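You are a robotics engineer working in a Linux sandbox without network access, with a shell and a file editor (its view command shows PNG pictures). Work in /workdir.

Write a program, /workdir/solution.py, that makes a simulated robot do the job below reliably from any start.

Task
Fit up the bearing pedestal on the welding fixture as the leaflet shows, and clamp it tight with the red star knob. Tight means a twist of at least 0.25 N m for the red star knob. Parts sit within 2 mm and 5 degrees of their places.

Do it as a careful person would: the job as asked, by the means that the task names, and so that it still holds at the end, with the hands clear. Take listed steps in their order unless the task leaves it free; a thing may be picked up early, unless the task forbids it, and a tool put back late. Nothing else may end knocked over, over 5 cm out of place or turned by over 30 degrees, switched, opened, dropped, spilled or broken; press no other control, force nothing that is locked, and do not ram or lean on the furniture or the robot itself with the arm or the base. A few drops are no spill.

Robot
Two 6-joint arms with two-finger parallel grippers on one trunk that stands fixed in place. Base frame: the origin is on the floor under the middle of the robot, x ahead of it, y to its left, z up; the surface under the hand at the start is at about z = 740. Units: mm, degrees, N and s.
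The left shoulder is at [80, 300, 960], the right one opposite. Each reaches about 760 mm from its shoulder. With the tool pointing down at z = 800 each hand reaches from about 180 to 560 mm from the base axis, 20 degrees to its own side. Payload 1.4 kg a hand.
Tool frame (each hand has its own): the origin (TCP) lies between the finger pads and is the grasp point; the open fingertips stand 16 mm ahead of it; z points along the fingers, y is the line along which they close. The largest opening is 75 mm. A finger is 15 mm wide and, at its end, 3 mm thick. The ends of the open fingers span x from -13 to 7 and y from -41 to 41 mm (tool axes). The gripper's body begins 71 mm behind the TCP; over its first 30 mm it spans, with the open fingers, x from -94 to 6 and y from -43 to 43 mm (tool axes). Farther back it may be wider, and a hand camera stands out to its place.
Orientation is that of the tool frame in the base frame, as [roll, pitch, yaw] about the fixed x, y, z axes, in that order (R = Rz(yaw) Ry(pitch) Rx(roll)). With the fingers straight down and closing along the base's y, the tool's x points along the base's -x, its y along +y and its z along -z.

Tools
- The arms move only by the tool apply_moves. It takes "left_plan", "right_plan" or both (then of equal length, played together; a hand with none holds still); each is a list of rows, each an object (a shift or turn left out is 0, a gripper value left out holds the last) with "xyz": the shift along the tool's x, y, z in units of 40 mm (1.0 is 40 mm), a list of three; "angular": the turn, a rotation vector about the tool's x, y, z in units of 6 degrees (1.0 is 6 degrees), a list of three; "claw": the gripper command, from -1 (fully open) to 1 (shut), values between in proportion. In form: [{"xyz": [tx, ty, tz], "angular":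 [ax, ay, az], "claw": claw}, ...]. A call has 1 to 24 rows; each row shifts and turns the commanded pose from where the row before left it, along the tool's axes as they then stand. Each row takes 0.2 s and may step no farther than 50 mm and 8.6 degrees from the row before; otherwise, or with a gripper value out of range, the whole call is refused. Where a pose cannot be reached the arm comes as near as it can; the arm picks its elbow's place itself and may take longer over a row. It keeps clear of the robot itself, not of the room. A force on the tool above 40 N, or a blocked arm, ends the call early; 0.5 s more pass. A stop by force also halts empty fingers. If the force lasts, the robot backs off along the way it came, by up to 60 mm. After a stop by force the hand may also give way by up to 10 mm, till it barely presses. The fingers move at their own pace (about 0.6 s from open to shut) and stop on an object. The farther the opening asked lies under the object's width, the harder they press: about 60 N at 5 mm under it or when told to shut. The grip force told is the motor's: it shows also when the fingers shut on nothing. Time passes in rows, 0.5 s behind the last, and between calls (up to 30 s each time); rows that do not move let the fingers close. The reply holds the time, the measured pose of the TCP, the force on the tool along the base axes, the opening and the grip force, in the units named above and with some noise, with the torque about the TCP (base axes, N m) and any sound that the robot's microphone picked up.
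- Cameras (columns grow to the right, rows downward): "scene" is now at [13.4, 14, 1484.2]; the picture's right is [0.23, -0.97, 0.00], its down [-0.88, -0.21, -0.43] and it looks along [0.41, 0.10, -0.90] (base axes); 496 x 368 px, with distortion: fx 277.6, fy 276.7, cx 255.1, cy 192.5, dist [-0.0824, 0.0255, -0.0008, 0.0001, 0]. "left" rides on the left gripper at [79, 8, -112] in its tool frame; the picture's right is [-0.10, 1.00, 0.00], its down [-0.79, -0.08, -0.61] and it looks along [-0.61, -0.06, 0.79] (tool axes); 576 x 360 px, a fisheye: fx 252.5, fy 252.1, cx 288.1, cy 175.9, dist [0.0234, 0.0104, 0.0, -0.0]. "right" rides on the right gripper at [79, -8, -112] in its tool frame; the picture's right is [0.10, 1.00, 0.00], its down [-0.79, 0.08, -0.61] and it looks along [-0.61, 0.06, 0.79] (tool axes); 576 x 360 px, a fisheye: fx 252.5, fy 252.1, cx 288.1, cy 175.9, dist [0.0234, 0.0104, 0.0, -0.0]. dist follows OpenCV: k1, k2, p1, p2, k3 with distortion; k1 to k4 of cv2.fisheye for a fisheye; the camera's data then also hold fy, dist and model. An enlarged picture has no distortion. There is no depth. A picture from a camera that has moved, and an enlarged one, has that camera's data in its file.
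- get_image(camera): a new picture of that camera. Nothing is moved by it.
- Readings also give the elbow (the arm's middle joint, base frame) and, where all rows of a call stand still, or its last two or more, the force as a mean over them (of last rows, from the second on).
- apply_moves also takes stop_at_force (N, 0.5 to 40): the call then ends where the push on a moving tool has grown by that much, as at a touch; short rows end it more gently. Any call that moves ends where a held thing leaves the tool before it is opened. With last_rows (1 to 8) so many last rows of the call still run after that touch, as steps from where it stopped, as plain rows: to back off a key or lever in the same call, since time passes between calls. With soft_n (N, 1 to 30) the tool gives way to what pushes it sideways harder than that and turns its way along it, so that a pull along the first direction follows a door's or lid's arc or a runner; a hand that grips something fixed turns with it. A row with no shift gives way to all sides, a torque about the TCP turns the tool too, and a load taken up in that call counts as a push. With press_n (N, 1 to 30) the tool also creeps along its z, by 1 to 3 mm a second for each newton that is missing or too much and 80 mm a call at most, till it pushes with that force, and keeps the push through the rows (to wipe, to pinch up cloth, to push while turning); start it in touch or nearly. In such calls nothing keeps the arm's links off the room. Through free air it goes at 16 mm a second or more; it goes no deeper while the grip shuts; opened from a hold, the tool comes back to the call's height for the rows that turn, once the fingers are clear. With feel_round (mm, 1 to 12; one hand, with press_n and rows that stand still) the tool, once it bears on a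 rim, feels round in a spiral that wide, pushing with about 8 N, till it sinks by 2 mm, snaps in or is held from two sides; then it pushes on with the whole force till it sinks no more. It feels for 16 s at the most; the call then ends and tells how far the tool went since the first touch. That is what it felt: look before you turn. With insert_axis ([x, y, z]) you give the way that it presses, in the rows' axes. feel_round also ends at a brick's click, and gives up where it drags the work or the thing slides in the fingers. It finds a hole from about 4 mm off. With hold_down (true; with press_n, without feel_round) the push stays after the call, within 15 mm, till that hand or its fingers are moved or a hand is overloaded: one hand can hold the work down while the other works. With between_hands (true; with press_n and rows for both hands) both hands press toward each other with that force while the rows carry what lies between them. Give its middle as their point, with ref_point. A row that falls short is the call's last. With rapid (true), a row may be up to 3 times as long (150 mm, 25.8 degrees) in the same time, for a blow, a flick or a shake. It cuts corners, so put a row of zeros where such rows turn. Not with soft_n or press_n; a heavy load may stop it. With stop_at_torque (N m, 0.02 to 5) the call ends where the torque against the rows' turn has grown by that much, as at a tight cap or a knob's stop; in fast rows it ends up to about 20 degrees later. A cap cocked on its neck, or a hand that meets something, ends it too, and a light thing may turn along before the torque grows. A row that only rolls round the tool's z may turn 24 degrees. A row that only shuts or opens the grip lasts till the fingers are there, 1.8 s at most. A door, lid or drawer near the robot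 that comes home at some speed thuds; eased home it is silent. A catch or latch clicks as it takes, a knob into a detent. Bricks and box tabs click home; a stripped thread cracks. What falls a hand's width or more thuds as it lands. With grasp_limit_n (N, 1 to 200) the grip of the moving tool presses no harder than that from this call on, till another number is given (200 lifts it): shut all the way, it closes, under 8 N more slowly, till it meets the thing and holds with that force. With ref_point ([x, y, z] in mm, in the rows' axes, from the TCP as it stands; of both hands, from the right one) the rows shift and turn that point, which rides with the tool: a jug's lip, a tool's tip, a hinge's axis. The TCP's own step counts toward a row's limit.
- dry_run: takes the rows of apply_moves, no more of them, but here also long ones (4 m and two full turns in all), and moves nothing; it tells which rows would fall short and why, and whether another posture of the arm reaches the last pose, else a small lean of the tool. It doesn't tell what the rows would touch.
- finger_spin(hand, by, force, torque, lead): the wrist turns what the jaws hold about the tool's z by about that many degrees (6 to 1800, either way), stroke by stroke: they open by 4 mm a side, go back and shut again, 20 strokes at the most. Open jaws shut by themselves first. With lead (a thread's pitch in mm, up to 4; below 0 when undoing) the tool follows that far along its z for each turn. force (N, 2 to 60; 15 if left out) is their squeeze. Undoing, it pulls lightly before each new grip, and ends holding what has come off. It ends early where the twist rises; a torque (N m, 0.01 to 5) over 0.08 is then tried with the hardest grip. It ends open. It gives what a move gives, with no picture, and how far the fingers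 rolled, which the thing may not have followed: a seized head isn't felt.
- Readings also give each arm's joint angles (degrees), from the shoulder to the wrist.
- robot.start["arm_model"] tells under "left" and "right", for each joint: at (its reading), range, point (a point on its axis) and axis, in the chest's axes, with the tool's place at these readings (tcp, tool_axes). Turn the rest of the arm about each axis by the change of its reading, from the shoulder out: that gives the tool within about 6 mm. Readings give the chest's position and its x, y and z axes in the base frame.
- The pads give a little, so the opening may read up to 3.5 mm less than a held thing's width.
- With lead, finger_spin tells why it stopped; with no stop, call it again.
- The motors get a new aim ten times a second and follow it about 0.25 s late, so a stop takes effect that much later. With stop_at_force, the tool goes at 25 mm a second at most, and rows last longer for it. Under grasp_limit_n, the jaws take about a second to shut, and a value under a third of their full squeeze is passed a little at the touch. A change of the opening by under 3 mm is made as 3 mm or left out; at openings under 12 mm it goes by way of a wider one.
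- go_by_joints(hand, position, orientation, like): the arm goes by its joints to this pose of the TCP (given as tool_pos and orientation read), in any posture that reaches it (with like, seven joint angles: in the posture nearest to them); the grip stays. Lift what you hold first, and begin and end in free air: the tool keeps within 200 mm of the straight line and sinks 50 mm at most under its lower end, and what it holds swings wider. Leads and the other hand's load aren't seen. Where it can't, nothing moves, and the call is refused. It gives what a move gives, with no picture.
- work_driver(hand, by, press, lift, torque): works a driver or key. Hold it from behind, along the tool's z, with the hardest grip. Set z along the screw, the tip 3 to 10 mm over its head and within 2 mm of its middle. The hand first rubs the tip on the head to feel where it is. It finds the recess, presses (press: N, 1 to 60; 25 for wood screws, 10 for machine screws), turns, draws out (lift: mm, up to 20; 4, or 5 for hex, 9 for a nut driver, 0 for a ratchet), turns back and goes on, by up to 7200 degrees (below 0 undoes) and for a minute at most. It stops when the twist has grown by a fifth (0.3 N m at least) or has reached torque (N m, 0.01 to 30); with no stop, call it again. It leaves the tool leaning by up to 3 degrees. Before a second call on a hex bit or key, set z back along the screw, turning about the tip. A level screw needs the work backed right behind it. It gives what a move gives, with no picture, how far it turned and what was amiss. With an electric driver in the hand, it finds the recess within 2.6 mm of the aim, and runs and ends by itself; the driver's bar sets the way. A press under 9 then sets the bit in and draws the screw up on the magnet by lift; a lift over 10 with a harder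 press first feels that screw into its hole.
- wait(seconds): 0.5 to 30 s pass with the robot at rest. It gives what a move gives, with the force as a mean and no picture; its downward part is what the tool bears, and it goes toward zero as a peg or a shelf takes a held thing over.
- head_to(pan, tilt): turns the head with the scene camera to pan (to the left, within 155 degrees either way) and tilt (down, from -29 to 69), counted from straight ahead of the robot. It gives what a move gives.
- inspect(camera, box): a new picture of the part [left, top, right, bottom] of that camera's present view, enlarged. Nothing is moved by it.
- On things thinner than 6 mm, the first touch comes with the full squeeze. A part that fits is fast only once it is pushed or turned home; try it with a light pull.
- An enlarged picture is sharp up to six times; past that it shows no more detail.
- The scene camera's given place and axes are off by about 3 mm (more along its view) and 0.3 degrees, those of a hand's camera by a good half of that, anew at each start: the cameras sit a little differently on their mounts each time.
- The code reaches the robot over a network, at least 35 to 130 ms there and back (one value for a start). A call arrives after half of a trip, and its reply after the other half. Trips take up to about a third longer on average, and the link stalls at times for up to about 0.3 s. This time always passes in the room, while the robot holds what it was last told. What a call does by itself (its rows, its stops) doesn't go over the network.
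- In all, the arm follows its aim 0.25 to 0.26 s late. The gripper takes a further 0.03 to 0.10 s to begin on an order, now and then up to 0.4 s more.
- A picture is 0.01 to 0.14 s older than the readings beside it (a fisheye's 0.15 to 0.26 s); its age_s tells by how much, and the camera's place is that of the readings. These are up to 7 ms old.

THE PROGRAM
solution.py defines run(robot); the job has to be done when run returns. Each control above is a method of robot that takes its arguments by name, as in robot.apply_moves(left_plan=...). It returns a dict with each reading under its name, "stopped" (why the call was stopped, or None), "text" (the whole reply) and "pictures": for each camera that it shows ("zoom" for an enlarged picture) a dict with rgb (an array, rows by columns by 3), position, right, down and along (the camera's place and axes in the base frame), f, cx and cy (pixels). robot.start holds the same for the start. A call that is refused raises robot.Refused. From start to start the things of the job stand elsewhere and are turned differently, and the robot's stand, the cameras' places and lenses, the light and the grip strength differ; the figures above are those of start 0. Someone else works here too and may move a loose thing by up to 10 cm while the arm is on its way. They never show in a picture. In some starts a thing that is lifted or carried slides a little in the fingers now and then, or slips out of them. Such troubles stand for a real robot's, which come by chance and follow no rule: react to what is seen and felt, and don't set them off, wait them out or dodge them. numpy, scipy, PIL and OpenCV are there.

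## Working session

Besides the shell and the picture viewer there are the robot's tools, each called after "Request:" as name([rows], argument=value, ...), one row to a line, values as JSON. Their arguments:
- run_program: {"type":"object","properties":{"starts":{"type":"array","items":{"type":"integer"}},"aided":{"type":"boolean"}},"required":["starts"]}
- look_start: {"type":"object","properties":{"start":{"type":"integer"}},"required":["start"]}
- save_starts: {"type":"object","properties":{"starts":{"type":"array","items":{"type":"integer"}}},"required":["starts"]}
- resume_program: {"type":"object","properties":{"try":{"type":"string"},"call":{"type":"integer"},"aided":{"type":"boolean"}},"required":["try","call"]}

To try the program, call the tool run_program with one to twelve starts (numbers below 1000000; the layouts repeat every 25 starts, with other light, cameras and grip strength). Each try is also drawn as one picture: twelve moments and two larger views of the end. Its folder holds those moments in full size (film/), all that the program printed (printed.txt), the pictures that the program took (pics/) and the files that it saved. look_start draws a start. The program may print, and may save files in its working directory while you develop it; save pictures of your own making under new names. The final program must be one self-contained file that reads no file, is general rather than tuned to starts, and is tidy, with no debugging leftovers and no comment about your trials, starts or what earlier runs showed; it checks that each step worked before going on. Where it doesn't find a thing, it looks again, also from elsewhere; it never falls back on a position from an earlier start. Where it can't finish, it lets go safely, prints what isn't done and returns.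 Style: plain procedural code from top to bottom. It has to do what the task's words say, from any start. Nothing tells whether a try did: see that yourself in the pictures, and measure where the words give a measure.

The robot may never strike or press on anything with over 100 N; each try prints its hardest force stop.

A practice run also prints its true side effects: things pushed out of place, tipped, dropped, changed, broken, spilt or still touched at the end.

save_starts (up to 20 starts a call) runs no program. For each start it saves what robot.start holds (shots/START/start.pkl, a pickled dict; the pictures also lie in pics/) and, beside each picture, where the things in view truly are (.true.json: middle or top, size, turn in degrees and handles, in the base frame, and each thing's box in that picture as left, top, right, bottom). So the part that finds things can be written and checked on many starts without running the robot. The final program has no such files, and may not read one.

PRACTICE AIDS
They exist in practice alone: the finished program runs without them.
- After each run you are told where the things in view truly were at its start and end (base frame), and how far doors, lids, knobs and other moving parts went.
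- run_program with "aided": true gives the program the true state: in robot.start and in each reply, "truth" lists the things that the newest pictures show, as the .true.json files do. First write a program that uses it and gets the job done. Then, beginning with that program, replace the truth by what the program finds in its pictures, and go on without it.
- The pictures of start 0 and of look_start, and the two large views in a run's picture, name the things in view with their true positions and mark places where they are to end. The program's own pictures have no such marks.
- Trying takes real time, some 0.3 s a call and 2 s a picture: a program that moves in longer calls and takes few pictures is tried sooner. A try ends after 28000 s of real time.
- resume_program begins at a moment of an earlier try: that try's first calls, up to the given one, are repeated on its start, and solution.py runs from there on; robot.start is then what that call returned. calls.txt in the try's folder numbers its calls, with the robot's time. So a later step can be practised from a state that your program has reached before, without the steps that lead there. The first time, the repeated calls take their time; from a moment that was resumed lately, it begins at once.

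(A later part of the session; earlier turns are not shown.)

```bash
cd /workdir; cat dev/find.py dev/plan.py
```

```text
# ---------------------------------------------------------------- finding things on the table


def corners_of(solid):
    return solid["edges"][:, :6].reshape(-1, 3)


def stitched(tiles, f=900.0):
    """Enlarged pictures from one place, joined into one."""
    rims = np.array([[(u - t["cx"]) / t["f"], (v - t["cy"]) / t["f"]]
                     for t in tiles for u, v in ((0, 0), t["rgb"].shape[1::-1])]) * f
    low, size = rims.min(0), np.ptp(rims, axis=0).astype(int)
    rgb = np.zeros((size[1], size[0], 3), np.uint8)
    for t in tiles:
        k = f / t["f"]
        shift = np.array([[k, 0, -k * t["cx"] - low[0]], [0, k, -k * t["cy"] - low[1]]])
        cv2.warpAffine(t["rgb"], shift, tuple(size), rgb, cv2.INTER_LINEAR, cv2.BORDER_TRANSPARENT)
    return dict(rgb=rgb, f=f, cx=-low[0], cy=-low[1])


def likeness(pic, colour):
    """How much each pixel looks like that colour, taking the commonest one for the table's grey."""
    if "hues" not in pic:
        logs = np.log(cv2.blur(pic["rgb"], (3, 3)).astype(np.float32) + 4)
        logs -= np.median(logs[pic["rgb"].any(2)], 0)
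        pic["hues"] = logs @ np.float32([[1, 0, 0], [-1, 1, 1], [0, -1, 0]])
    return np.exp(-0.5 * (((pic["hues"] - np.float32(colour[0])) / np.float32(colour[1])) ** 2).sum(2))


def uncovered(pic, screens):
    """Mask of the pixels that these solids, given in the camera's frame, leave free."""
    free = np.ones(pic["rgb"].shape[:2], np.uint8)
    for P in map(corners_of, screens):
        if P[:, 2].min() > 10:
            cv2.fillConvexPoly(free, cv2.convexHull(np.round(project(pic, P)).astype(np.int32)), 0)
    return free


def find_on_table(pic, eye, model, colour, period, attitude, solids, area):
    """The best fit of a model that rests on the table in that attitude: its merit and its pose."""
    corners = carry(attitude, np.vstack([corners_of(s) for s in model]))
    middle, size = (corners.min(0) + corners.max(0)) / 2, np.ptp(corners[:, :2], axis=0).max()
    lying = pose((-middle[0], -middle[1], 0)) @ attitude
    screens = placed(solids, inv(eye))
    free = uncovered(pic, screens)
    step, slack = (6.0, 6) if size > 70 else (2.0, 2)
    x, y = np.meshgrid(np.arange(*area[0], step), np.arange(*area[1], step))
    at = project(pic, carry(inv(eye), np.dstack([x, y, np.full_like(x, TABLE + middle[2])]))).astype(np.float32)
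    patch = cv2.GaussianBlur(cv2.remap(likeness(pic, colour) * free, at, None, cv2.INTER_LINEAR), (0, 0), size / step / 5)
    likely = patch > max(0.04, 0.25 * patch.max())
    spots, patch = np.column_stack([x[likely], y[likely], np.full(likely.sum(), TABLE)]), patch[likely]
    maps = edge_maps(pic, slack) * free
    districts = np.round(spots[:, 0] / 120) * 100 + np.round(spots[:, 1] / 120)
    guesses = []
    for district in np.unique(districts):
        here = districts == district
        centre = spots[here].mean(0)
        for yaw in np.arange(0, max(period, 1), np.degrees(2.5 * step / size)):
            seen_as = inv(eye) @ flat_pose(*centre, yaw) @ lying
            points, along = (a[::len(a) // 70 + 1] for a in visible_edges(pic, model, seen_as, spacing=size / 25)[:2])
            if len(points) > 12:
                P = carry(seen_as, points) + ((spots[here] - centre) @ eye[:3, :3])[:, None]
                score = edge_score(maps, project(pic, P), across(pic, seen_as, points, along)[1]) + 0.15 * patch[here]
                guesses.append((score.max(), *spots[here][score.argmax()], yaw, patch[here][score.argmax()]))
    spread = spread_of((step, step, 1), (0.3, 0.3, 4 if period else 0.1), inv(lying))
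    best = 0.0, None
    for _, x, y, z, yaw, strength in sorted(guesses, reverse=True)[:5]:
        seen_as, _, share = locate([pic], model, inv(eye) @ flat_pose(x, y, z, yaw) @ lying, spread, screens)
        best = max(best, (share + 0.5 * min(strength, 0.3), eye @ seen_as), key=lambda fit: fit[0])
    return best
# ---------------------------------------------------------------- planning

MAP_CORNER, MAP_SIZE = np.array([-200.0, -1000.0]), (1200, 2000)
LIFT = 45.0


def upper_faces(solid):
    """The corners of a solid, or, where its outline stands on end, those of each face that looks up."""
    if abs(solid["into"][2, 2]) > 0.3:
        return [corners_of(solid)]
    e = solid["edges"]
    depth = solid["into"][2, :3] * (solid["hi"][2] - solid["lo"][2] + 0.3)
    rims = e[(e[:, 8] > 0.05) & (np.abs(e[:, 9:12] @ unit(depth)) > 0.99)]
    return [np.array([a, b, a - inward, b - inward])
            for a, b, inward in zip(rims[:, :3], rims[:, 3:6], rims[:, 9:12] * norm(depth))]


def height_map(*left_out):
    """The height of everything that stands on the bench, in cells of one millimetre."""
    heights = np.full(MAP_SIZE, TABLE, np.float32)
    held = [arm["holds"] for arm in arms.values()]
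    solids = solids_except(*left_out, *held) + (placed(FITTINGS, where["fixture"]) if "fixture" in where else [])
    for P in sorted((face for solid in solids for face in upper_faces(solid)), key=lambda P: P[:, 2].max()):
        cells = np.round(P[:, :2] - MAP_CORNER).astype(np.int32)
        cv2.fillConvexPoly(heights, cv2.convexHull(cells[:, ::-1].copy()), float(P[:, 2].max()))
    return heights


def widened(heights, margin):
    return cv2.dilate(heights, cv2.getStructuringElement(cv2.MORPH_ELLIPSE, (2 * margin + 1, 2 * margin + 1)))


def headroom(heights, poses, points):
    """For each tool pose, how far the lowest of its points keeps above the map."""
    P = points @ poses[:, :3, :3].transpose(0, 2, 1).astype(np.float32) + poses[:, None, :3, 3].astype(np.float32)
    i, j = ((P[..., k] - MAP_CORNER[k] + 0.5).astype(int).clip(0, MAP_SIZE[k] - 1) for k in (0, 1))
    return (P[..., 2] - heights[i, j]).min(1)


def grips(at, heading, width, tips, tilts, cost=0.0, plays=(8, 3), rolls=(0,)):
    """Ways to pinch a part at a point, with the fingertips reaching down to the height tips."""
    z = np.arange(16, -25, -0.5)
    x0, x1 = finger_section(z)[:2]
    outline = np.column_stack([np.r_[x0, x1, np.linspace(x0[0], x1[0], 20)], np.zeros(2 * len(z) + 20), np.r_[z, z, [16] * 20]])
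    found = []
    for tilt in tilts:
        swung = carry(tool_pose((0, 0, 0), 0, tilt), outline)
        rise = swung[:, 2].min() + at[2] - tips
        band = swung[np.abs(swung[:, 2] - rise) < 0.6, 0]
        level = tool_pose((-(band.min() + band.max()) / 2, 0, -rise), 0, tilt)
        found += [dict(tool=flat_pose(*at, heading) @ pose(R=turn((roll, 0, 0))) @ level, width=width, tips=tips,
                       opening=min(width + 2 * play, 75), cost=cost + ((tilt - 10) / 25) ** 2 + 0.7 * k + abs(roll) / 2)
                  for k, play in enumerate(plays) for roll in rolls]
    return found


FORWARD, ANY_TILT = range(0, 51, 5), range(-30, 51, 5)
PIN_GRIPS = grips((0, 0, 23), 0, 24, 18.5, FORWARD) + grips((0, 0, 34), 0, 12, 28, FORWARD, 2)
SIDE_PLATE_GRIPS = grips((0, 0, 48), 90, 47, 42, FORWARD, plays=(1.5,))
WEB_GRIPS = ([g for tips in (35, 38, 40) for g in grips((0, 0, tips / 2 + 24), 0, 6, tips, ANY_TILT, (tips - 35) / 4, (3.3,))]
             + grips((0, 0, 38), 90, 58, 26, ANY_TILT, 1, (6,)))


def plate_grips(offsets):
    return [g for x in offsets for tips, cost, rolls in ((-7, 0, (0, -6, 6)), (1, 2, (0,)))
            for g in grips((x, 0, 3.5), 0, 58, tips, ANY_TILT, cost + abs(x) / 25, (7,), rolls)]


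GRIPS = {
    "first pin": PIN_GRIPS, "second pin": PIN_GRIPS, "foot plate": plate_grips((-56, -48, -17, -10, 0, 10, 17, 48, 56)),
    "first side plate": SIDE_PLATE_GRIPS, "second side plate": SIDE_PLATE_GRIPS,
    "first web": WEB_GRIPS, "second web": WEB_GRIPS, "top plate": plate_grips((-10, 0, 10)),
    "boss": grips((0, 0, 15), 0, 34, 7.5, FORWARD) + grips((0, 0, 18), 0, 34, 14, FORWARD, 2),
    "pad": grips((0, 0, 6.5), 0, 40, 2, FORWARD),
    "knob": grips((0, 0, 19.5), 0, 42, 7, FORWARD, plays=(12, 6)) + grips((0, 0, 22), 0, 42, 15, FORWARD, 2, (12, 6)),
}
# Grips that are good enough to fetch a part out of a corner or from afar.
FETCHING_GRIPS = {"top plate": grips((24, 0, 3.5), 90, 32, 1, FORWARD, 2, (3,)),
                  "pad": grips((6, 0, 7), 0, 40, 4, FORWARD, 2, (2,)),
                  "knob": [g for heading, width in ((0, 42), (30, 46.6))
                           for g in grips((0, 0, 22), heading, width, 15, range(0, 61, 5), 3, (6, 2.5))]}
# The heights over its seat at which a part meets a rim that it has to get past.
RIMS = {"first pin": [16.6], "second pin": [16.6], "foot plate": [STUD_TOP - 10, 17.4], "first side plate": [5.5],
        "second side plate": [5.5], "first web": [48, 23.8], "second web": [48, 23.8], "top plate": [STUD_TOP - 64, 5.5],
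        "boss": [STUD_TOP - 64.7, 5.3], "pad": [STUD_TOP - 85.7], "knob": [STUD_TOP - 95.7]}
# The parts that guide another one, from a height over its seat downward.
SIDE_PLATES = {"first side plate": 48, "second side plate": 48}
HOSTS = {"first side plate": {"foot plate": 6}, "second side plate": {"foot plate": 6}, "first web": SIDE_PLATES,
         "second web": SIDE_PLATES, "top plate": SIDE_PLATES, "boss": {"top plate": 6}}


ALL_ROUND = np.array([flat_pose(0, 0, 0, yaw) for yaw in range(0, 360, 10)])


def alike(name):
    """The turns that leave a part looking the same."""
    return ALL_ROUND[::PERIOD[name] // 10 or 1]


def clearance_maps(name):
    heights = height_map(name)
    return widened(heights, 1), widened(heights, 6)


def access(hand, part_poses, options, rise, maps, tip=8.0):
    """The cost of each grip on the part in each of its poses: infinite where the hand cannot get there.

    The hand must also reach the pose that is higher by rise, for which it may tip by some degrees."""
    tools = part_poses[:, None] @ np.array([g["tool"] for g in options])
    upright, leaning = (joints_to_reach(hand, tipped(hand, raised(tools, rise), a))[1] for a in (0.0, tip))
    room = np.minimum(joints_to_reach(hand, tools)[1], np.maximum(upright, np.minimum(leaning, 2.1)))
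    cost = np.where(room > 2, 12 / (np.abs(room) + 2) + np.clip(2 - upright, 0, 30) / 10, np.inf)
    openings = np.array([g["opening"] for g in options])
    for opening in set(openings):
        k = np.isfinite(cost) & (openings == opening)
        if k.any():
            tight, wide = (headroom(heights, tools[k], hand_points(opening)) for heights in maps)
            cost[k] += np.where(tight > 0.4, 1.5 * (wide < 0.4), np.inf)
    return cost


def seat_access(hand, name, options, maps):
    """The poses that a part may have in its seat, and the cost of each grip there."""
    seats = where["fixture"] @ SEATS[name] @ (ALL_ROUND if name == "knob" else alike(name))
    cost = access(hand, seats, options, RIMS[name][0] + 10, maps, 8.0 if name in ("foot plate", "top plate") else 1.5)
    if name == "knob":
        cost = np.max([np.roll(cost, k, 0) for k in range(7)], 0)
    return seats, cost


def best_transfer(name, options, maps, stop=None):
    """The cheapest way for one hand to take a part to its seat, or to a stop on the table, without letting go."""
    best = dict(cost=np.inf)
    turns = alike(name)
    for hand in SIDE:
        take = access(hand, where[name] @ turns, options, LIFT, maps)
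        if stop is None:
            targets, put = seat_access(hand, name, options, maps)
        else:
            targets, put = stop @ turns, access(hand, stop @ turns, options, LIFT, maps)
        total = take.min(0) + put.min(0) + [g["cost"] for g in options]
        k = total.argmin()
        if total[k] < best["cost"]:
            turned = turns[take[:, k].argmin()]
            best = dict(options[k], cost=total[k], hand=hand, tool=turned @ options[k]["tool"],
                        target=targets[put[:, k].argmin()] @ inv(turned), direct=stop is None)
    return best


def free_spots(heights, radius):
    """Places on the bare table, well within reach, that have room for a part of that radius."""
    room = cv2.distanceTransform((heights <= TABLE).astype(np.uint8), cv2.DIST_L2, 5)
    return [(x, y) for x in range(260, 561, 30) for y in range(-300, 301, 30)
            if room[int(x - MAP_CORNER[0]), int(y - MAP_CORNER[1])] > radius + 15]


def plan_transfer(name):
    """How to take a part to its seat, or else to a place on the table from where that can be done."""
    maps = clearance_maps(name)
    best = best_transfer(name, GRIPS[name], maps)
    if best["cost"] < 9:
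        return best
    options, turns = GRIPS[name] + FETCHING_GRIPS.get(name, []), alike(name)
    radius = max(norm(corners_of(solid)[:, :2], axis=1).max() for solid in MODEL[name])
    stops = np.array([flat_pose(x, y, TABLE, yaw) for x, y in free_spots(maps[0], radius)
                      for yaw in np.arange(0, PERIOD[name] or 1, 20)])
    total = np.zeros(len(stops))
    for first_leg, choice in ((True, options), (False, GRIPS[name])):
        costs = np.full(len(stops), np.inf)
        for hand in SIDE:
            end = access(hand, where[name] @ turns, choice, LIFT, maps) if first_leg else seat_access(hand, name, choice, maps)[1]
            fixed = end.min(0) + [g["cost"] for g in choice]
            usable = [k for k in np.argsort(fixed) if np.isfinite(fixed[k]) and choice[k]["tips"] > 0][:6]
            if usable:
                free = access(hand, (stops[:, None] @ turns).reshape(-1, 4, 4), [choice[k] for k in usable], LIFT, maps)
                costs = np.minimum(costs, (free + fixed[usable]).reshape(len(stops), -1).min(1))
        total += costs
    return best_transfer(name, options, maps, stops[total.argmin()]) if total.min() + 2 < best["cost"] else best
```

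```bash
cd /workdir; cat dev/move.py dev/job.py
```

```text
# ---------------------------------------------------------------- moving and looking

STILL = [{}, {}]
JOINT_STEPS = np.array([6, 4, 4, 6, 7, 8])


def aim_of(hand):
    """The joint readings that the arm would show if nothing held it back."""
    return arms[hand]["joints"] if arms[hand]["aim"] is None else arms[hand]["aim"]


def steer(robot, hand, way, touching=False, **options):
    """Takes the arm's aim through these joint readings and lets it come to rest. Tells why it stopped early."""
    tools = [tool_at(hand, q) for q in [aim_of(hand), *way]]
    steps = [step_between(A, B) for A, B in zip(tools, tools[1:])]
    rows = [{"xyz": (s[:3] / 40).tolist(), "angular": (s[3:] / 6).tolist()} for s in steps]
    for k in range(0, len(rows), 22):
        last = k + 22 >= len(rows)
        reply = robot.apply_moves(**{hand + "_plan": rows[k:k + 22] + STILL * last}, **options)
        take_in(reply, None if reply["stopped"] else {hand: way[k:k + 22]})
        if reply["stopped"]:
            break
    arms[hand].update(aim=way[-1] if touching and not reply["stopped"] else None, parked=False)
    return reply["stopped"]


def leaned(hand, T, point=np.eye(4)):
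    """A pose for a frame that rides with the tool, tipped outward as far as the arm needs to reach it."""
    tries = tipped(hand, T, np.arange(30.0))
    room = joints_to_reach(hand, tries @ inv(point))[1]
    return tries[np.argmax(np.minimum(room, 2.0) - 0.01 * np.arange(30))]


def line_between(A, B, pace):
    """Poses along a straight line from A to B, so many millimetres apart."""
    d = gap(A, B)
    n = int(max(norm(d[:3]) / pace, norm(d[3:]) / 5)) + 1
    return [shifted(A, d * k / n) for k in range(1, n + 1)]


def line_to(hand, goal, pace):
    """Joint readings that take the arm's aim straight to the goal."""
    poses = line_between(true_tool(hand, aim_of(hand)), goal, pace)
    return list(joints_to_reach(hand, np.array([leaned(hand, T) for T in poses]))[0])


def eased(hand, way, pace=30.0):
    """The way on from the arm's aim, cut into rows that start and end gently."""
    way = np.array([aim_of(hand), *way])
    tools = [tool_at(hand, q) for q in way]
    steps = np.array([gap(A, B) for A, B in zip(tools, tools[1:])])
    effort = np.max([norm(steps[:, :3], axis=1) / pace, norm(steps[:, 3:], axis=1) / 6.5,
                     (np.abs(np.diff(way, axis=0)) / JOINT_STEPS).max(1)], axis=0)
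    done, marks = np.r_[0, np.cumsum(effort + 1e-6)], [0.0]
    while marks[-1] < done[-1]:
        marks.append(marks[-1] + min(1, 0.5 + 0.4 * marks[-1], 0.25 + 0.25 * (done[-1] - marks[-1])))
    return list(np.column_stack([np.interp(marks[1:], done, column) for column in way.T]))


def glide(robot, hand, goal, pace=10.0):
    if steer(robot, hand, eased(hand, line_to(hand, goal, 5), pace)):
        raise Setback(f"the {hand} hand met something")


def set_opening(robot, hand, opening, **options):
    take_in(robot.apply_moves(**{hand + "_plan": [{"claw": float(1 - opening / 37.5)}] + STILL}, **options))


def travel(robot, hand, goal, opening=None):
    """Goes straight up, across at a height that clears everything, and straight down to the goal."""
    arm, start = arms[hand], true_tool(hand)
    heights, points = widened(height_map(), 14), hand_points(round(max(arm["opening"], opening or 0)))
    if arm["holds"]:
        e = np.vstack([solid["edges"] for solid in placed(MODEL[arm["holds"]], where[arm["holds"]])])
        points = np.vstack([points, e[:, :3], (e[:, :3] + e[:, 3:6]) / 2])
    crossings = []
    for level in np.arange(min(start[2, 3], goal[2, 3]), 1060, 12):
        up, over = (raised(T, max(level - T[2, 3], 0)) for T in (start, goal))
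        ends = [joints_to_reach(hand, leaned(hand, T))[0].clip(JOINT_LOW + 2, JOINT_HIGH - 2) for T in (up, over)]
        way = np.linspace(*ends, int(np.abs(ends[1] - ends[0]).max() / 2) + 2)
        crossings.append((headroom(heights, np.array([true_tool(hand, q) for q in way]), points).min(), up, way))
        if crossings[-1][0] > 18:
            break
    _, up, way = max(crossings, key=lambda crossing: crossing[0])
    if up[2, 3] > start[2, 3] + 3:
        glide(robot, hand, up, 20)
    if opening is not None:
        set_opening(robot, hand, opening)
    if steer(robot, hand, eased(hand, way)):
        raise Setback(f"the {hand} arm was stopped on its way")
    if norm(gap(true_tool(hand), goal)[:3]) > 6:
        glide(robot, hand, goal, 14)


def park(robot, hand):
    if not arms[hand]["parked"]:
        travel(robot, hand, tool_pose((90, 640 * SIDE[hand], 1000), 85 * SIDE[hand], 10))
        arms[hand]["parked"] = True


def close_up(robot, camera, lens, eye, points):
    """An enlarged picture of these points."""
    uv = project(lens, carry(inv(eye), points))
    size = np.array(lens["rgb"].shape[1::-1]) - 1.0
    middle, half = (uv.min(0) + uv.max(0)) / 2, np.maximum(np.ptp(uv, axis=0) / 2, 45)
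    middle = middle.clip(45, size - 45)
    box = np.r_[np.maximum(middle - half, 0), np.minimum(middle + half, size)]
    return robot.inspect(camera=camera, box=box.round().tolist())["pictures"]["zoom"]


def outline_of(name, T, margin):
    P = carry(T, np.vstack([corners_of(solid) for solid in MODEL[name]]))
    return np.vstack([P + d for d in margin * np.vstack([np.eye(3), -np.eye(3)])])


def faces(hand, name):
    """Whether a thing is near, and well within the view of that hand's camera."""
    P = carry(inv(true_camera(hand)), place_of(name)[:3, 3])
    return norm(P) < 450 and P[2] > 0.5 * norm(P) and abs(P[1]) < 0.7 * norm(P)


def look(robot, hand, names=(), focus=None, unsure=()):
    """Takes pictures with a hand's camera and fits the large things in view, then the named ones."""
    arm = arms[hand]
    for _ in range(2):
        pics = [robot.get_image(camera=hand)["pictures"][hand]]
        found = [observe(hand, name, pics) for name in ("fixture", "rack") if name in where and faces(hand, name)]
        if max(found, default=1) > 0.5:
            break
        take_in(robot.wait(seconds=0.5))
    if focus is not None:
        pics.insert(0, close_up(robot, hand, arm["lens"], true_camera(hand), focus))
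    shares = {}
    for name in names:
        upset = None
        if name == arm["holds"]:
            doubt[SLOT[name], SLOT[name]] += roundly(name, spread_of(0.2, (0.3, 0.7, 0.3), inv(where[name])))
            upset = roundly(name, spread_of((2.5, 0.5, 2.5), (2, 7, 2), inv(where[name])))
        elif name in unsure:
            upset = roundly(name, spread_of(2.0, 4.0))
        shares[name] = observe(hand, name, pics, upset)
    return shares


def calibrate(robot, hand):
    """Finds the camera's mount from the fingers, and the arm's errors from views of the fixture."""
    arm = arms[hand]
    set_opening(robot, hand, 60)
    shoulder = np.array([60, 300 * SIDE[hand], 950])
    toward = (where["fixture"][:3, 3] - shoulder) * (1, 1, 0)
    heading = np.degrees(np.arctan2(toward[1], toward[0]))
    for k, (back, swing, tilt) in enumerate(((170, 0, 15), (110, -40, 30), (110, 40, 0))):
        spot = shoulder + unit(toward) * min(norm(toward) - back, 420 + 2 * tilt)
        travel(robot, hand, tool_pose(spot, heading + swing, tilt))
        if k == 0:
            tips = carry(true_tool(hand), [(0, -50, 25), (0, 50, 25), (0, -50, -25), (0, 50, -25)])
            pic = close_up(robot, hand, arm["lens"], true_camera(hand), tips)
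            seen_as, _, share = locate([pic], fingers(arm["opening"])[:5] + fingers(arm["opening"])[6:11], inv(arm["mount"]),
                                       spread_of(2.2, 0.12, arm["mount"]), placed(CARRIAGE, inv(arm["mount"])))
            if share > 0.4:
                arm["mount"] = inv(seen_as)
        look(robot, hand)
# ---------------------------------------------------------------- the job

AREA = ((200, 720), (-660, 560))
STIFFNESS = np.array([300, 300, 300, 10, 10, 10])


class Setback(Exception):
    """A step did not work out."""


def survey(robot):
    """A sharp picture of the whole work area from the head, and the camera's pose."""
    for hand in SIDE:
        park(robot, hand)
    take_in(robot.head_to(pan=0, tilt=58))
    lens = robot.get_image(camera="scene")["pictures"]["scene"]
    eye = camera_pose(lens)
    tiles = [close_up(robot, "scene", lens, eye, [(x + a, y + b, TABLE) for a in (-155, 155) for b in (-225, 225)])
             for x in (330, 590) for y in (360, -50, -460)]
    return stitched(tiles), eye


def find_everything(robot):
    pic, eye = survey(robot)
    for name in ("fixture", "rack", "rest", "pin holder", "tip holder", "tray", "knob", "pad", "first pin", "second pin", "boss"):
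        held = HOMES.get(name, {})
        model = MODEL[name] + [solid for part, T in held.items() for solid in placed(MODEL[part], T)]
        level = 35.5 if name == "fixture" else 0.0
        merit, T = find_on_table(pic, eye, model, COLOUR[name], PERIOD[name], pose((0, 0, level)), solids_except(), AREA)
        if merit > 0.72:
            yaw = (yaw_of(T) + 180) % 180 - 180 if name == "fixture" else yaw_of(T)
            T = flat_pose(T[0, 3], T[1, 3], TABLE + level, yaw)
            believe(name, T, spread_of((3, 3, 0.4), (0.1, 0.1, 1.5)) * (name != "fixture"))
            for part, home in held.items():
                believe(part, T @ home, spread_of((3, 3, 0.4), (2.5 if name == "rack" else 0.1, 0.1, 1.5)))


def height_over(T, target):
    return T[2, 3] - target[2, 3]


def line_up(robot, hand, point, goal, tolerance):
    """Brings a frame that rides with the tool to its goal, going by the readings."""
    goal = leaned(hand, goal, point)
    for _ in range(4):
        miss = gap(true_tool(hand) @ point, goal)
        if norm(miss[:2]) < tolerance and abs(miss[2]) < 1.5 and norm(miss[3:]) < 1.2:
            break
        glide(robot, hand, shifted(true_tool(hand, aim_of(hand)) @ point, miss) @ inv(point), 6)


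def pressing(hand, point, force):
    """How far the soft joints must be aimed beyond their readings to press straight down on a point."""
    q = arms[hand]["joints"]
    heights = np.array([(tool_at(hand, q + d) @ point)[2, 3] for d in 0.01 * np.vstack([np.zeros(6), np.eye(6)])])
    levers = np.degrees(heights[1:] - heights[0]) / 0.01 / 1000
    return -np.degrees(force * levers / STIFFNESS)


def stirring(radius, twist, phase):
    """Steps round a spiral that widens and closes in again."""
    t = np.arange(1, 21) / 20
    r, a = np.sin(np.pi * t), 6 * np.pi * t * (-1) ** phase + 2.4 * phase
    return np.column_stack([radius * r * np.cos(a), radius * r * np.sin(a), 0 * t, 0 * t, 0 * t, twist * r * np.sin(4 * np.pi * t)])


def work_down(robot, hand, point, target, bottom, twist=0.0, patience=5):
    """Lowers a frame that rides with the tool to a height over its target, stirring it lightly where it catches."""
    lead, stuck, step = np.zeros(6), 0, 7.0
    height = mark = height_over(true_tool(hand) @ point, target)
    while patience >= 0:
        level = max(height - step, bottom - 2.0 - stuck)
        centre = shifted(leaned(hand, raised(target, level), point), lead)
        way = line_to(hand, centre @ inv(point), 2.5)
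        if stuck:
            loop = [shifted(centre, s) @ inv(point) for s in stirring(2.4 + 0.6 * stuck, twist, stuck)]
            way += list(joints_to_reach(hand, np.array(loop))[0] + pressing(hand, point, 0.3 * stuck))
        if steer(robot, hand, way, touching=True):
            return False
        now = true_tool(hand) @ point
        sunk, height = height - height_over(now, target), height_over(now, target)
        stuck, mark = (0, height) if height < mark - 2.0 else (stuck + 1, mark)
        if height < bottom + (2.5 if stuck else 1.0):
            say('    down', round(height, 1), 'done', arms[hand]['force'])
            return True
        miss = gap(now, leaned(hand, raised(target, height), point))
        say('    down', round(height, 1), 'stuck', stuck, 'miss', miss[[0, 1, 5]], 'lead', lead[:3], 'F', arms[hand]['force'])
        miss[2] = level - height if sunk > 2.0 else 0.0
        lead = (lead + 0.5 * miss).clip(-4, 4)
        step = 4.5 if stuck else 11.0 if sunk > 4.0 else 7.0
        patience -= stuck > 0
    return False


def pick(robot, name, plan):
    hand, grip = plan["hand"], plan["tool"]
    arm, play_room = arms[hand], (plan["opening"] - plan["width"]) / 2
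    park(robot, "left" if hand == "right" else "right")
    travel(robot, hand, raised(where[name] @ grip, LIFT), plan["opening"])
    above = np.vstack([corners_of(solid) for solid in MODEL[name]])[:, 2].max() - plan["tips"] + 4
    for height in (above + 3, above):
        if look(robot, hand, [name], outline_of(name, where[name], 10), [name])[name] < 0.5:
            raise Setback(f"the {name} is not where it was")
        if height == above:
            line_up(robot, hand, np.eye(4), raised(where[name] @ grip, height), 0.6 * play_room)
        else:
            glide(robot, hand, raised(where[name] @ grip, height))
    if play_room < 5 and not work_down(robot, hand, np.eye(4), where[name] @ grip, 0):
        raise Setback(f"the fingers did not get round the {name}")
    line_up(robot, hand, np.eye(4), where[name] @ grip, 1.5)
    set_opening(robot, hand, 0)
    say('gripped', name, arm['opening'], gap(true_tool(hand), where[name] @ grip))
    if abs(arm["opening"] - plan["width"] + 1) > 3.5:
        raise Setback(f"the fingers missed the {name}")
    held = inv(true_tool(hand)) @ where[name]
    arm["holds"] = name
    believe(name, held, spread_of(1.5, (1.5, 3, 1.5), inv(held)))
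    glide(robot, hand, raised(true_tool(hand), LIFT), 6)
    if look(robot, hand, [name], outline_of(name, place_of(name), 10))[name] < 0.5:
        raise Setback(f"the {name} is not in the hand")


def seat_of(name, height):
    """A part's seat, as the parts that take it up at that height really stand."""
    seat = where["fixture"] @ SEATS[name]
    hosts = [host for host, below in HOSTS.get(name, {}).items() if height <= below]
    seen = [gap(seat, min((where[host] @ T @ inv(SEATS[host]) @ SEATS[name] for T in alike(host)),
                          key=lambda T: norm(gap(seat, T)))) for host in hosts]
    return shifted(seat, np.mean(seen, 0) * (1, 1, 0, 0, 0, 1)) if seen else seat


def let_go(robot, hand, opening):
    arm, name = arms[hand], arms[hand]["holds"]
    steer(robot, hand, [arm["joints"]])
    T = place_of(name)
    set_opening(robot, hand, opening)
    arm["holds"] = None
    believe(name, T, spread_of(0.7, 1.0))


def put(robot, name, plan):
    hand = plan["hand"]
    spin = inv(where["fixture"] @ SEATS[name]) @ plan["target"]
    rims = RIMS[name]
    travel(robot, hand, raised(seat_of(name, rims[0]) @ spin, rims[0] + 15) @ inv(where[name]))
    for rim, bottom in zip(rims, [r + 4 for r in rims[1:]] + [0]):
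        for attempt in range(4):
            for k in range(2 if rim == rims[0] and not attempt else 1):
                focus = np.vstack([outline_of(name, T, 8) for T in (place_of(name), raised(seat_of(name, rim), rim - 5))])
                shares = look(robot, hand, ["fixture", *HOSTS.get(name, {}), name], focus)
                if shares[name] < 0.5:
                    raise Setback(f"the {name} is not in the hand")
                target = seat_of(name, rim) @ spin
                say('  over', name, rim, gap(place_of(name), raised(target, rim)))
                if height_over(place_of(name), target) > rim - 1:
                    line_up(robot, hand, where[name], raised(target, rim + 3), 1.2)
            if work_down(robot, hand, where[name], target, bottom, 1.5 * (PERIOD[name] == 180)):
                break
            glide(robot, hand, raised(true_tool(hand), 4))
        else:
            raise Setback(f"the {name} would not go in")
    let_go(robot, hand, plan["opening"])
    glide(robot, hand, raised(true_tool(hand), LIFT), 5)
    share = look(robot, hand, ["fixture", name], outline_of(name, where[name], 10), [name])[name]
    say('PLACED', name, round(share, 2), gap(where["fixture"] @ SEATS[name] @ spin, where[name]))


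def turn_knob(robot, hand, angle, pace, sink=0.0, **options):
    """Turns the held knob clockwise about the stud."""
    axis, start = where["fixture"], true_tool(hand, aim_of(hand))
    n = int(np.ceil(angle / pace))
    poses = [raised(axis @ flat_pose(0, 0, 0, -angle * k / n) @ inv(axis) @ start, -sink * k / n) for k in range(1, n + 1)]
    return steer(robot, hand, list(joints_to_reach(hand, np.array(poses))[0]), touching=True, **options)


def plan_stroke(hand):
    """The grip on the knob from which the hand can turn it farthest and best, and how far that is."""
    options = [g for g in GRIPS["knob"] if g["opening"] > 60]
    cost = access(hand, where["knob"] @ ALL_ROUND, options, 0, clearance_maps("knob"))
    worst = np.maximum.accumulate([np.roll(cost, k, 0)[::6] for k in range(13)])
    merit = np.minimum(np.arange(13), np.arange(13) / 2 + 3)[:, None, None] - worst - [g["cost"] for g in options]
    merit[0] = -np.inf
    steps, start, k = np.unravel_index(merit.argmax(), merit.shape)
    if not np.isfinite(merit.max()):
        raise Setback("the knob cannot be turned from here")
    return dict(options[k], hand=hand, tool=ALL_ROUND[6 * start] @ options[k]["tool"], angle=10.0 * steps)
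```

```bash
cd /workdir; cat dev/dbg.py dev/vm.py dev/lib.py dev/layouts.py; cat /tmp/t.py; echo ------; cat /tmp/exp.py; ls /tmp/*.py; ls runs | tail -40
```

```text
# ================= development only
import pickle, time
np.set_printoptions(precision=2, suppress=True, linewidth=200)
D = dict(n=0, log=[], t=0, calls=0, verbose=1, shots=[])
def describe(T):
    z=T[:3,2];y=T[:3,1];h=np.degrees(np.arctan2(-y[0],y[1]));t=np.degrees(np.arctan2(z[0]*np.cos(np.radians(h))+z[1]*np.sin(np.radians(h)),-z[2]));return round(h),round(t)
def say(*a): print(f"[{D['calls']}]", *a)
class Spy:
    def __init__(s, robot): s.r = robot; s.start = robot.start; s.Refused = robot.Refused
    def __getattr__(s, k):
        def call(**kw):
            r = getattr(s.r, k)(**kw); D['calls'] += k != 'dry_run'; D['last'] = r
            if r.get('stopped'): say('STOP', r['stopped'])
            if k not in ('get_image', 'inspect', 'dry_run'):
                D['moved'] = r
                for w in ('thud', 'click', 'crack', 'sound', 'heard'):
                    if w in r['text']: say('SOUND', [l for l in r['text'].split('\n') if w in l]); break
            return r
        return call
_observe = observe
def observe(hand, name, pics, *a, **k):
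    before = inv(true_camera(hand)) @ place_of(name)
    share = _observe(hand, name, pics, *a, **k)
    eye = true_camera(hand); S = inv(eye) @ place_of(name)
    if D['verbose'] > 1 or (D['verbose'] and len(pics) > 1): say('  see', hand, name, round(share, 2), step_between(before, S))
    pic = pics[0]
    if 'dbg' not in pic:
        pic['dbg'] = (255 * (pic['rgb'] / 255.) ** .7).astype(np.uint8); D['n'] += 1; pic['no'] = D['calls']
    scr = placed(solids_except(name), inv(eye)) + placed(fingers(arms[hand]['opening']) + CARRIAGE, inv(arms[hand]['mount']))
    for u in project(pic, carry(S, visible_edges(pic, MODEL[name], S, scr, 4.0)[0])):
        pic['dbg'][int(round(u[1])), int(round(u[0]))] = (0, 255, 0) if share > .5 else (255, 0, 0)
    if len(pics) > 1: cv2.imwrite(f"v{pic['no']:04d}.jpg", pic['dbg'][::-1, ::-1, ::-1], [1, 92])
    return share
def checkpoint(tag, extra=None):
    pickle.dump((arms, where, doubt, D['calls'], extra), open(f'cp_{tag}.pkl', 'wb')); say('CHECKPOINT', tag)
def restore(path):
    a, w, d, D['calls'], extra = pickle.load(open(path, 'rb')); arms.update({k:{'aim':None,'slack':np.zeros(6),**v} for k,v in a.items()}); where.update(w); doubt[:] = d
    return extra
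import sys,glob,cv2
sys.path.insert(0,'/workdir/dev')
from mont import mont
d=sys.argv[1];fs=sorted(glob.glob(f'/workdir/runs/{d}*/v*.jpg'))
if len(sys.argv)>2:
    want=[int(a) for a in sys.argv[2].split(',')]
    fs=[min(fs,key=lambda f:abs(int(f[-8:-4])-w)) for w in want]
mont([cv2.imread(f)[:,:,::-1] for f in fs],min(len(fs),int(sys.argv[3]) if len(sys.argv)>3 else 3),w=int(sys.argv[4]) if len(sys.argv)>4 else None,labels=[f[-8:-4] for f in fs])
exec(open('/workdir/dev/meas.py').read()); exec(open('/workdir/dev/layouts.py').read())
for _f in 'models kin find track plan'.split(): exec(open(f'/workdir/dev/{_f}.py').read())
TN={'fixture':('fixture',0),'rack':('plate holder',0),'rest':('plate rest',0),'pin holder':('pin holder',0),'tip holder':('tip holder',0),'tray':('scrap tray',0),'knob':('red star knob',0),'pad':('copper clamp pad',0),'first pin':('locating pin',0),'second pin':('locating pin',1),'boss':('turned boss',0),'foot plate':('foot plate',0),'top plate':('top plate',0),'first side plate':('side plate',1),'second side plate':('side plate',0),'first web':('cross web',1),'second web':('cross web',0)}
def setup(i):
    begin_tracking(pickle.load(open(f'/workdir/shots/{i}/start.pkl','rb')));lay=layout(i)
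    for n,(k,j) in TN.items():
        if k in lay and j<len(lay[k]): where[n]=lay[k][j]
    arms['right']['error'][:12]=[-14,0,0,0,0,-.5,0,0,0,-2.6,-2.7,-4]
    arms['left']['error'][:12]=[4,0,-5,0,-1,0,0,0,0,.9,.5,0]
def describe(T):
    z=T[:3,2];y=T[:3,1];h=np.degrees(np.arctan2(-y[0],y[1]));t=np.degrees(np.arctan2(z[0]*np.cos(np.radians(h))+z[1]*np.sin(np.radians(h)),-z[2]));return round(h),round(t)
import json,glob
def layout(i):
    T={}
    for c in ('scene','left','right'):
        for t in json.load(open(f'/workdir/shots/{i}/pics/000_{c}.true.json'))['things']:
            T[(t['name'],tuple(t['centre']))]=t
    out={}
    for (n,c),t in T.items(): out.setdefault(n,[]).append(flat_pose(c[0],c[1],t['foot_top_z'][0],t['yaw']))
    tip=out['tip holder'][0] if 'tip holder' in out else out['new tip'][0]
    f=out['fixture']=[flat_pose(tip[0,3]+90,tip[1,3]-450,775.5,-90)]
    for n in('side plate','cross web'): out[n].sort(key=lambda T:T[0,3])
    out.setdefault('plate holder',[out['side plate'][0]@flat_pose(0,-23,-5)])
    out.setdefault('plate rest',[out['foot plate'][0]@flat_pose(0,48,-20)])
    out.setdefault('pin holder',[flat_pose(f[0][0,3]-155,f[0][1,3]-245,740,-90)])
    out.setdefault('tip holder',[flat_pose(f[0][0,3]-90,f[0][1,3]+450,740,-90)])
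    out.setdefault('scrap tray',[flat_pose(f[0][0,3]+70,f[0][1,3]+460,740,-90)])
    return out
exec(open('/workdir/dev/lib.py').read());import time
print(len(hand_points(40)))
for i in map(int,sys.argv[1:]):
    setup(i);out='';t0=time.time()
    for n in SEATS:
        if n not in where: out+=n+' ?; ';continue
        for k in range(2):
            p=plan_transfer(n)
            if not np.isfinite(p['cost']): out+=n+' FAIL; ';break
            out+=f"{''.join(w[0] for w in n.split()) if ' ' in n else n}:{p['hand'][0]}{describe(p['tool'])[1]}/{p['cost']:.0f}{'' if p['direct'] else '>>'} "
            if p['direct']: break
            where[n]=p['target']
        where[n]=where['fixture']@SEATS[n]
    print(i,where['fixture'][:2,3],round(time.time()-t0),out)
------
def run(robot):
    robot=Spy(robot); D['verbose']=1
    h,target,plan=restore('/workdir/runs/020_start0/cp_knob.pkl'); a=arms[h]; name='knob'
    seat=where['fixture']@SEATS[name]
    work_down(robot,h,where[name],target,0,0,0)
    for k in range(4):
        turn_knob(robot,h,10,5); say(gap(place_of(name),target),a['force'])
    turn_knob(robot,h,80,5); say(gap(place_of(name),target),a['force'])
    for k in range(30):
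        let_go(robot,h,66)
        where[name]=flat_pose(*seat[:2,3],where[name][2,3],yaw_of(where[name]))
        p=plan_stroke(h); G=where[name]@p['tool']
        glide(robot,h,G)
        if k%2==0: look(robot,h,['fixture',name],outline_of(name,where[name],10),[name])
        line_up(robot,h,np.eye(4),where[name]@p['tool'],1.5)
        set_opening(robot,h,0); hh=height_over(where[name],seat)
        held=inv(true_tool(h))@where[name]; a['holds']=name; believe(name,held,spread_of(1,2)); T0=place_of(name)
        st=turn_knob(robot,h,p['angle'],6 if hh>2 else 2.5,p['angle']/240,stop_at_torque=0.35)
        say(k,'h',round(hh,2),'open',a['opening'],describe(G),p['angle'],'turned',gap(T0,place_of(name)),a['force'],D['moved'][h+'_torque'])
        if st and hh<2: break
    checkpoint('tight',h)
    T0=place_of(name)
    for k in range(22):
        turn_knob(robot,h,2,1); say(2*k+2,gap(T0,place_of(name))[5].round(1),a['opening'],a['force'],D['moved'][h+'_torque'])
/tmp/b.py
/tmp/bl.py
/tmp/d.py
/tmp/exp.py
/tmp/fit.py
/tmp/ln.py
/tmp/r.py
/tmp/r2.py
/tmp/sf.py
/tmp/sol.py
/tmp/t.py
/tmp/t2.py
001_start0
003_start0
004_start0
005_start0
006_start0
006_start25
006_start50
007_start3
008_start0
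009_start6
010_start29
010_start30
010_start31
010_start32
010_start34
010_start36
010_start38
010_start42
011_start0
012_start0
013_start0
014_start0
015_start0
016_start0
017_start0
018_start0
019_start0
020_start0
021_start0
022_start0
023_start0
```

View /workdir/start0/pics/000_scene.png

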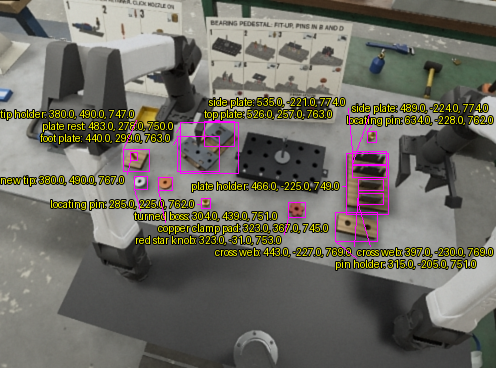

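```bash
cd /workdir; ls runs/023_start0 | grep -v '^v0' ; tail -30 runs/023_start0/printed.txt; tail -5 runs/023_start0/calls.txt; cat dev/mont.py; nproc; free -g
```

```text
calls.txt
cp_tight.pkl
film
film.png
pics
printed.txt
solution.py
[704] 14 h 1.89 open 40.0 (11, 15) 120.0 turned [  -0.89   -0.65   -0.14    0.42    0.15 -118.35] [-8.67  4.05  0.01] [0.18, 0.25, 0.04]
[715] 15 h 1.37 open 40.6 (12, 15) 120.0 turned [  -0.3     0.89   -0.64   -0.11    0.63 -119.57] [-13.85   4.67  -1.09] [-0.03, -0.77, 0.08]
[720]   see left fixture 0.94 [ 0.01  0.05 -0.01  0.    0.   -0.02]
[720]   see left knob 0.86 [ 0.43  0.75  0.08  0.36 -0.14  0.26]
[725] 16 h 0.63 open 40.6 (13, 15) 120.0 turned [  -1.75   -1.51   -0.26    0.5     0.47 -118.73] [-11.69   5.54   0.05] [-0.28, -0.47, 0.09]
[731] STOP stopped in row 22 (left hand): the torque grew by the amount asked; the commanded pose is now the measured one
[731] 17 h 0.19 open 40.0 (14, 15) 120.0 turned [ -0.71  -1.3   -0.7    0.14  -0.26 -50.04] [ 0.9 -0.5  0.9] [-0.01, 0.41, -0.06]
[731] CHECKPOINT tight
[732] 2 -0.1 40.0 [ 5.47 -3.57  1.91] [0.21, 0.14, 0.19]
[733] 4 -0.3 40.0 [ 1.84 -2.68  1.52] [0.05, -0.12, 0.42]
[734] 6 -2.4 40.0 [-7.22  3.21 -3.11] [0.01, -0.11, 0.51]
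[735] 8 -4.0 40.0 [-8.07  3.85 -3.43] [0.09, -0.12, 0.5]
[736] 10 -5.8 40.0 [-8.35  3.66 -3.6 ] [0.12, -0.17, 0.53]
[737] 12 -7.9 40.0 [-0.72 -0.9   0.78] [0.31, 0.56, 0.54]
[738] 14 -9.6 40.3 [-9.97  4.71 -4.4 ] [-0.05, -0.24, 0.57]
[739] 16 -11.2 40.3 [ 8.49 -6.61  4.48] [0.34, 0.52, 0.68]
[740] 18 -13.1 40.3 [ 6.81 -5.93  3.62] [0.3, 0.37, 0.68]
[741] 20 -15.0 40.3 [-7.4   3.25 -3.3 ] [0.02, 0.06, 0.66]
[742] 22 -16.6 40.3 [ 6.53 -5.41  3.73] [0.39, 0.44, 0.76]
[743] 24 -18.7 40.3 [-9.49  4.48 -4.41] [-0.05, -0.15, 0.76]
[744] 26 -20.1 40.3 [-3.62  1.19 -1.07] [0.06, -0.06, 0.79]
[745] 28 -22.2 40.3 [-10.86   4.5   -4.68] [-0.02, -0.39, 0.84]
[746] 30 -23.9 40.3 [ 0.42 -2.54  0.41] [0.35, 0.23, 0.94]
[747] 32 -25.6 40.3 [-7.07  2.53  0.03] [0.13, -0.04, 0.93]
[748] 34 -27.9 40.3 [-12.25   4.49  -1.83] [-0.04, -0.75, 0.96]
[749] 36 -29.5 40.3 [-10.86   3.35  -1.78] [-0.05, -0.84, 1.0]
[750] 38 -31.5 40.3 [-9.25  2.45 -1.43] [-0.02, -0.79, 1.1]
[751] 40 -32.5 40.3 [ 8.39 -7.3   4.34] [0.43, 0.43, 1.1]
[752] 42 -34.4 40.3 [ 6.66 -6.56  4.  ] [0.47, 0.41, 1.12]
[753] 44 -36.2 40.3 [-7.98  2.   -1.05] [0.33, 0.45, 1.2]
749 1422.2 s apply_moves
750 1423.5 s apply_moves
751 1424.9 s apply_moves
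752 1426.2 s apply_moves
753 1427.6 s apply_moves
import sys,pickle,cv2,numpy as np
def mont(ims,cols=3,w=None,out='/tmp/a.png',labels=None):
    w=w or max(i.shape[1] for i in ims)
    ims=[cv2.resize(i,(w,int(round(i.shape[0]*w/i.shape[1]))),interpolation=cv2.INTER_AREA if w<i.shape[1] else cv2.INTER_CUBIC) for i in ims]
    h=max(i.shape[0] for i in ims)
    rows=-(-len(ims)//cols)
    M=np.zeros((rows*h,cols*w,3),np.uint8)
    for k,i in enumerate(ims):
        i=i.copy()
        cv2.putText(i,str(labels[k] if labels else k),(3,14),0,.45,(255,255,0),1)
        M[k//cols*h:k//cols*h+i.shape[0],k%cols*w:k%cols*w+w]=i
    cv2.imwrite(out,M[:,:,::-1])
def gam(i,g=.6): return (255*(i/255.)**g).astype(np.uint8)
if __name__=='__main__':
    L=pickle.load(open(sys.argv[1],'rb'))
    idx=[int(a) for a in sys.argv[2].split(',')]
    mont([gam(L[i]['pic']['rgb'],.75) for i in idx],int(sys.argv[3]) if len(sys.argv)>3 else 3,out=sys.argv[4] if len(sys.argv)>4 else '/tmp/a.png',labels=idx)
2
               total        used        free      shared  buff/cache   available
Mem:               3           0           3           0           0           3
Swap:              0           0           0
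```

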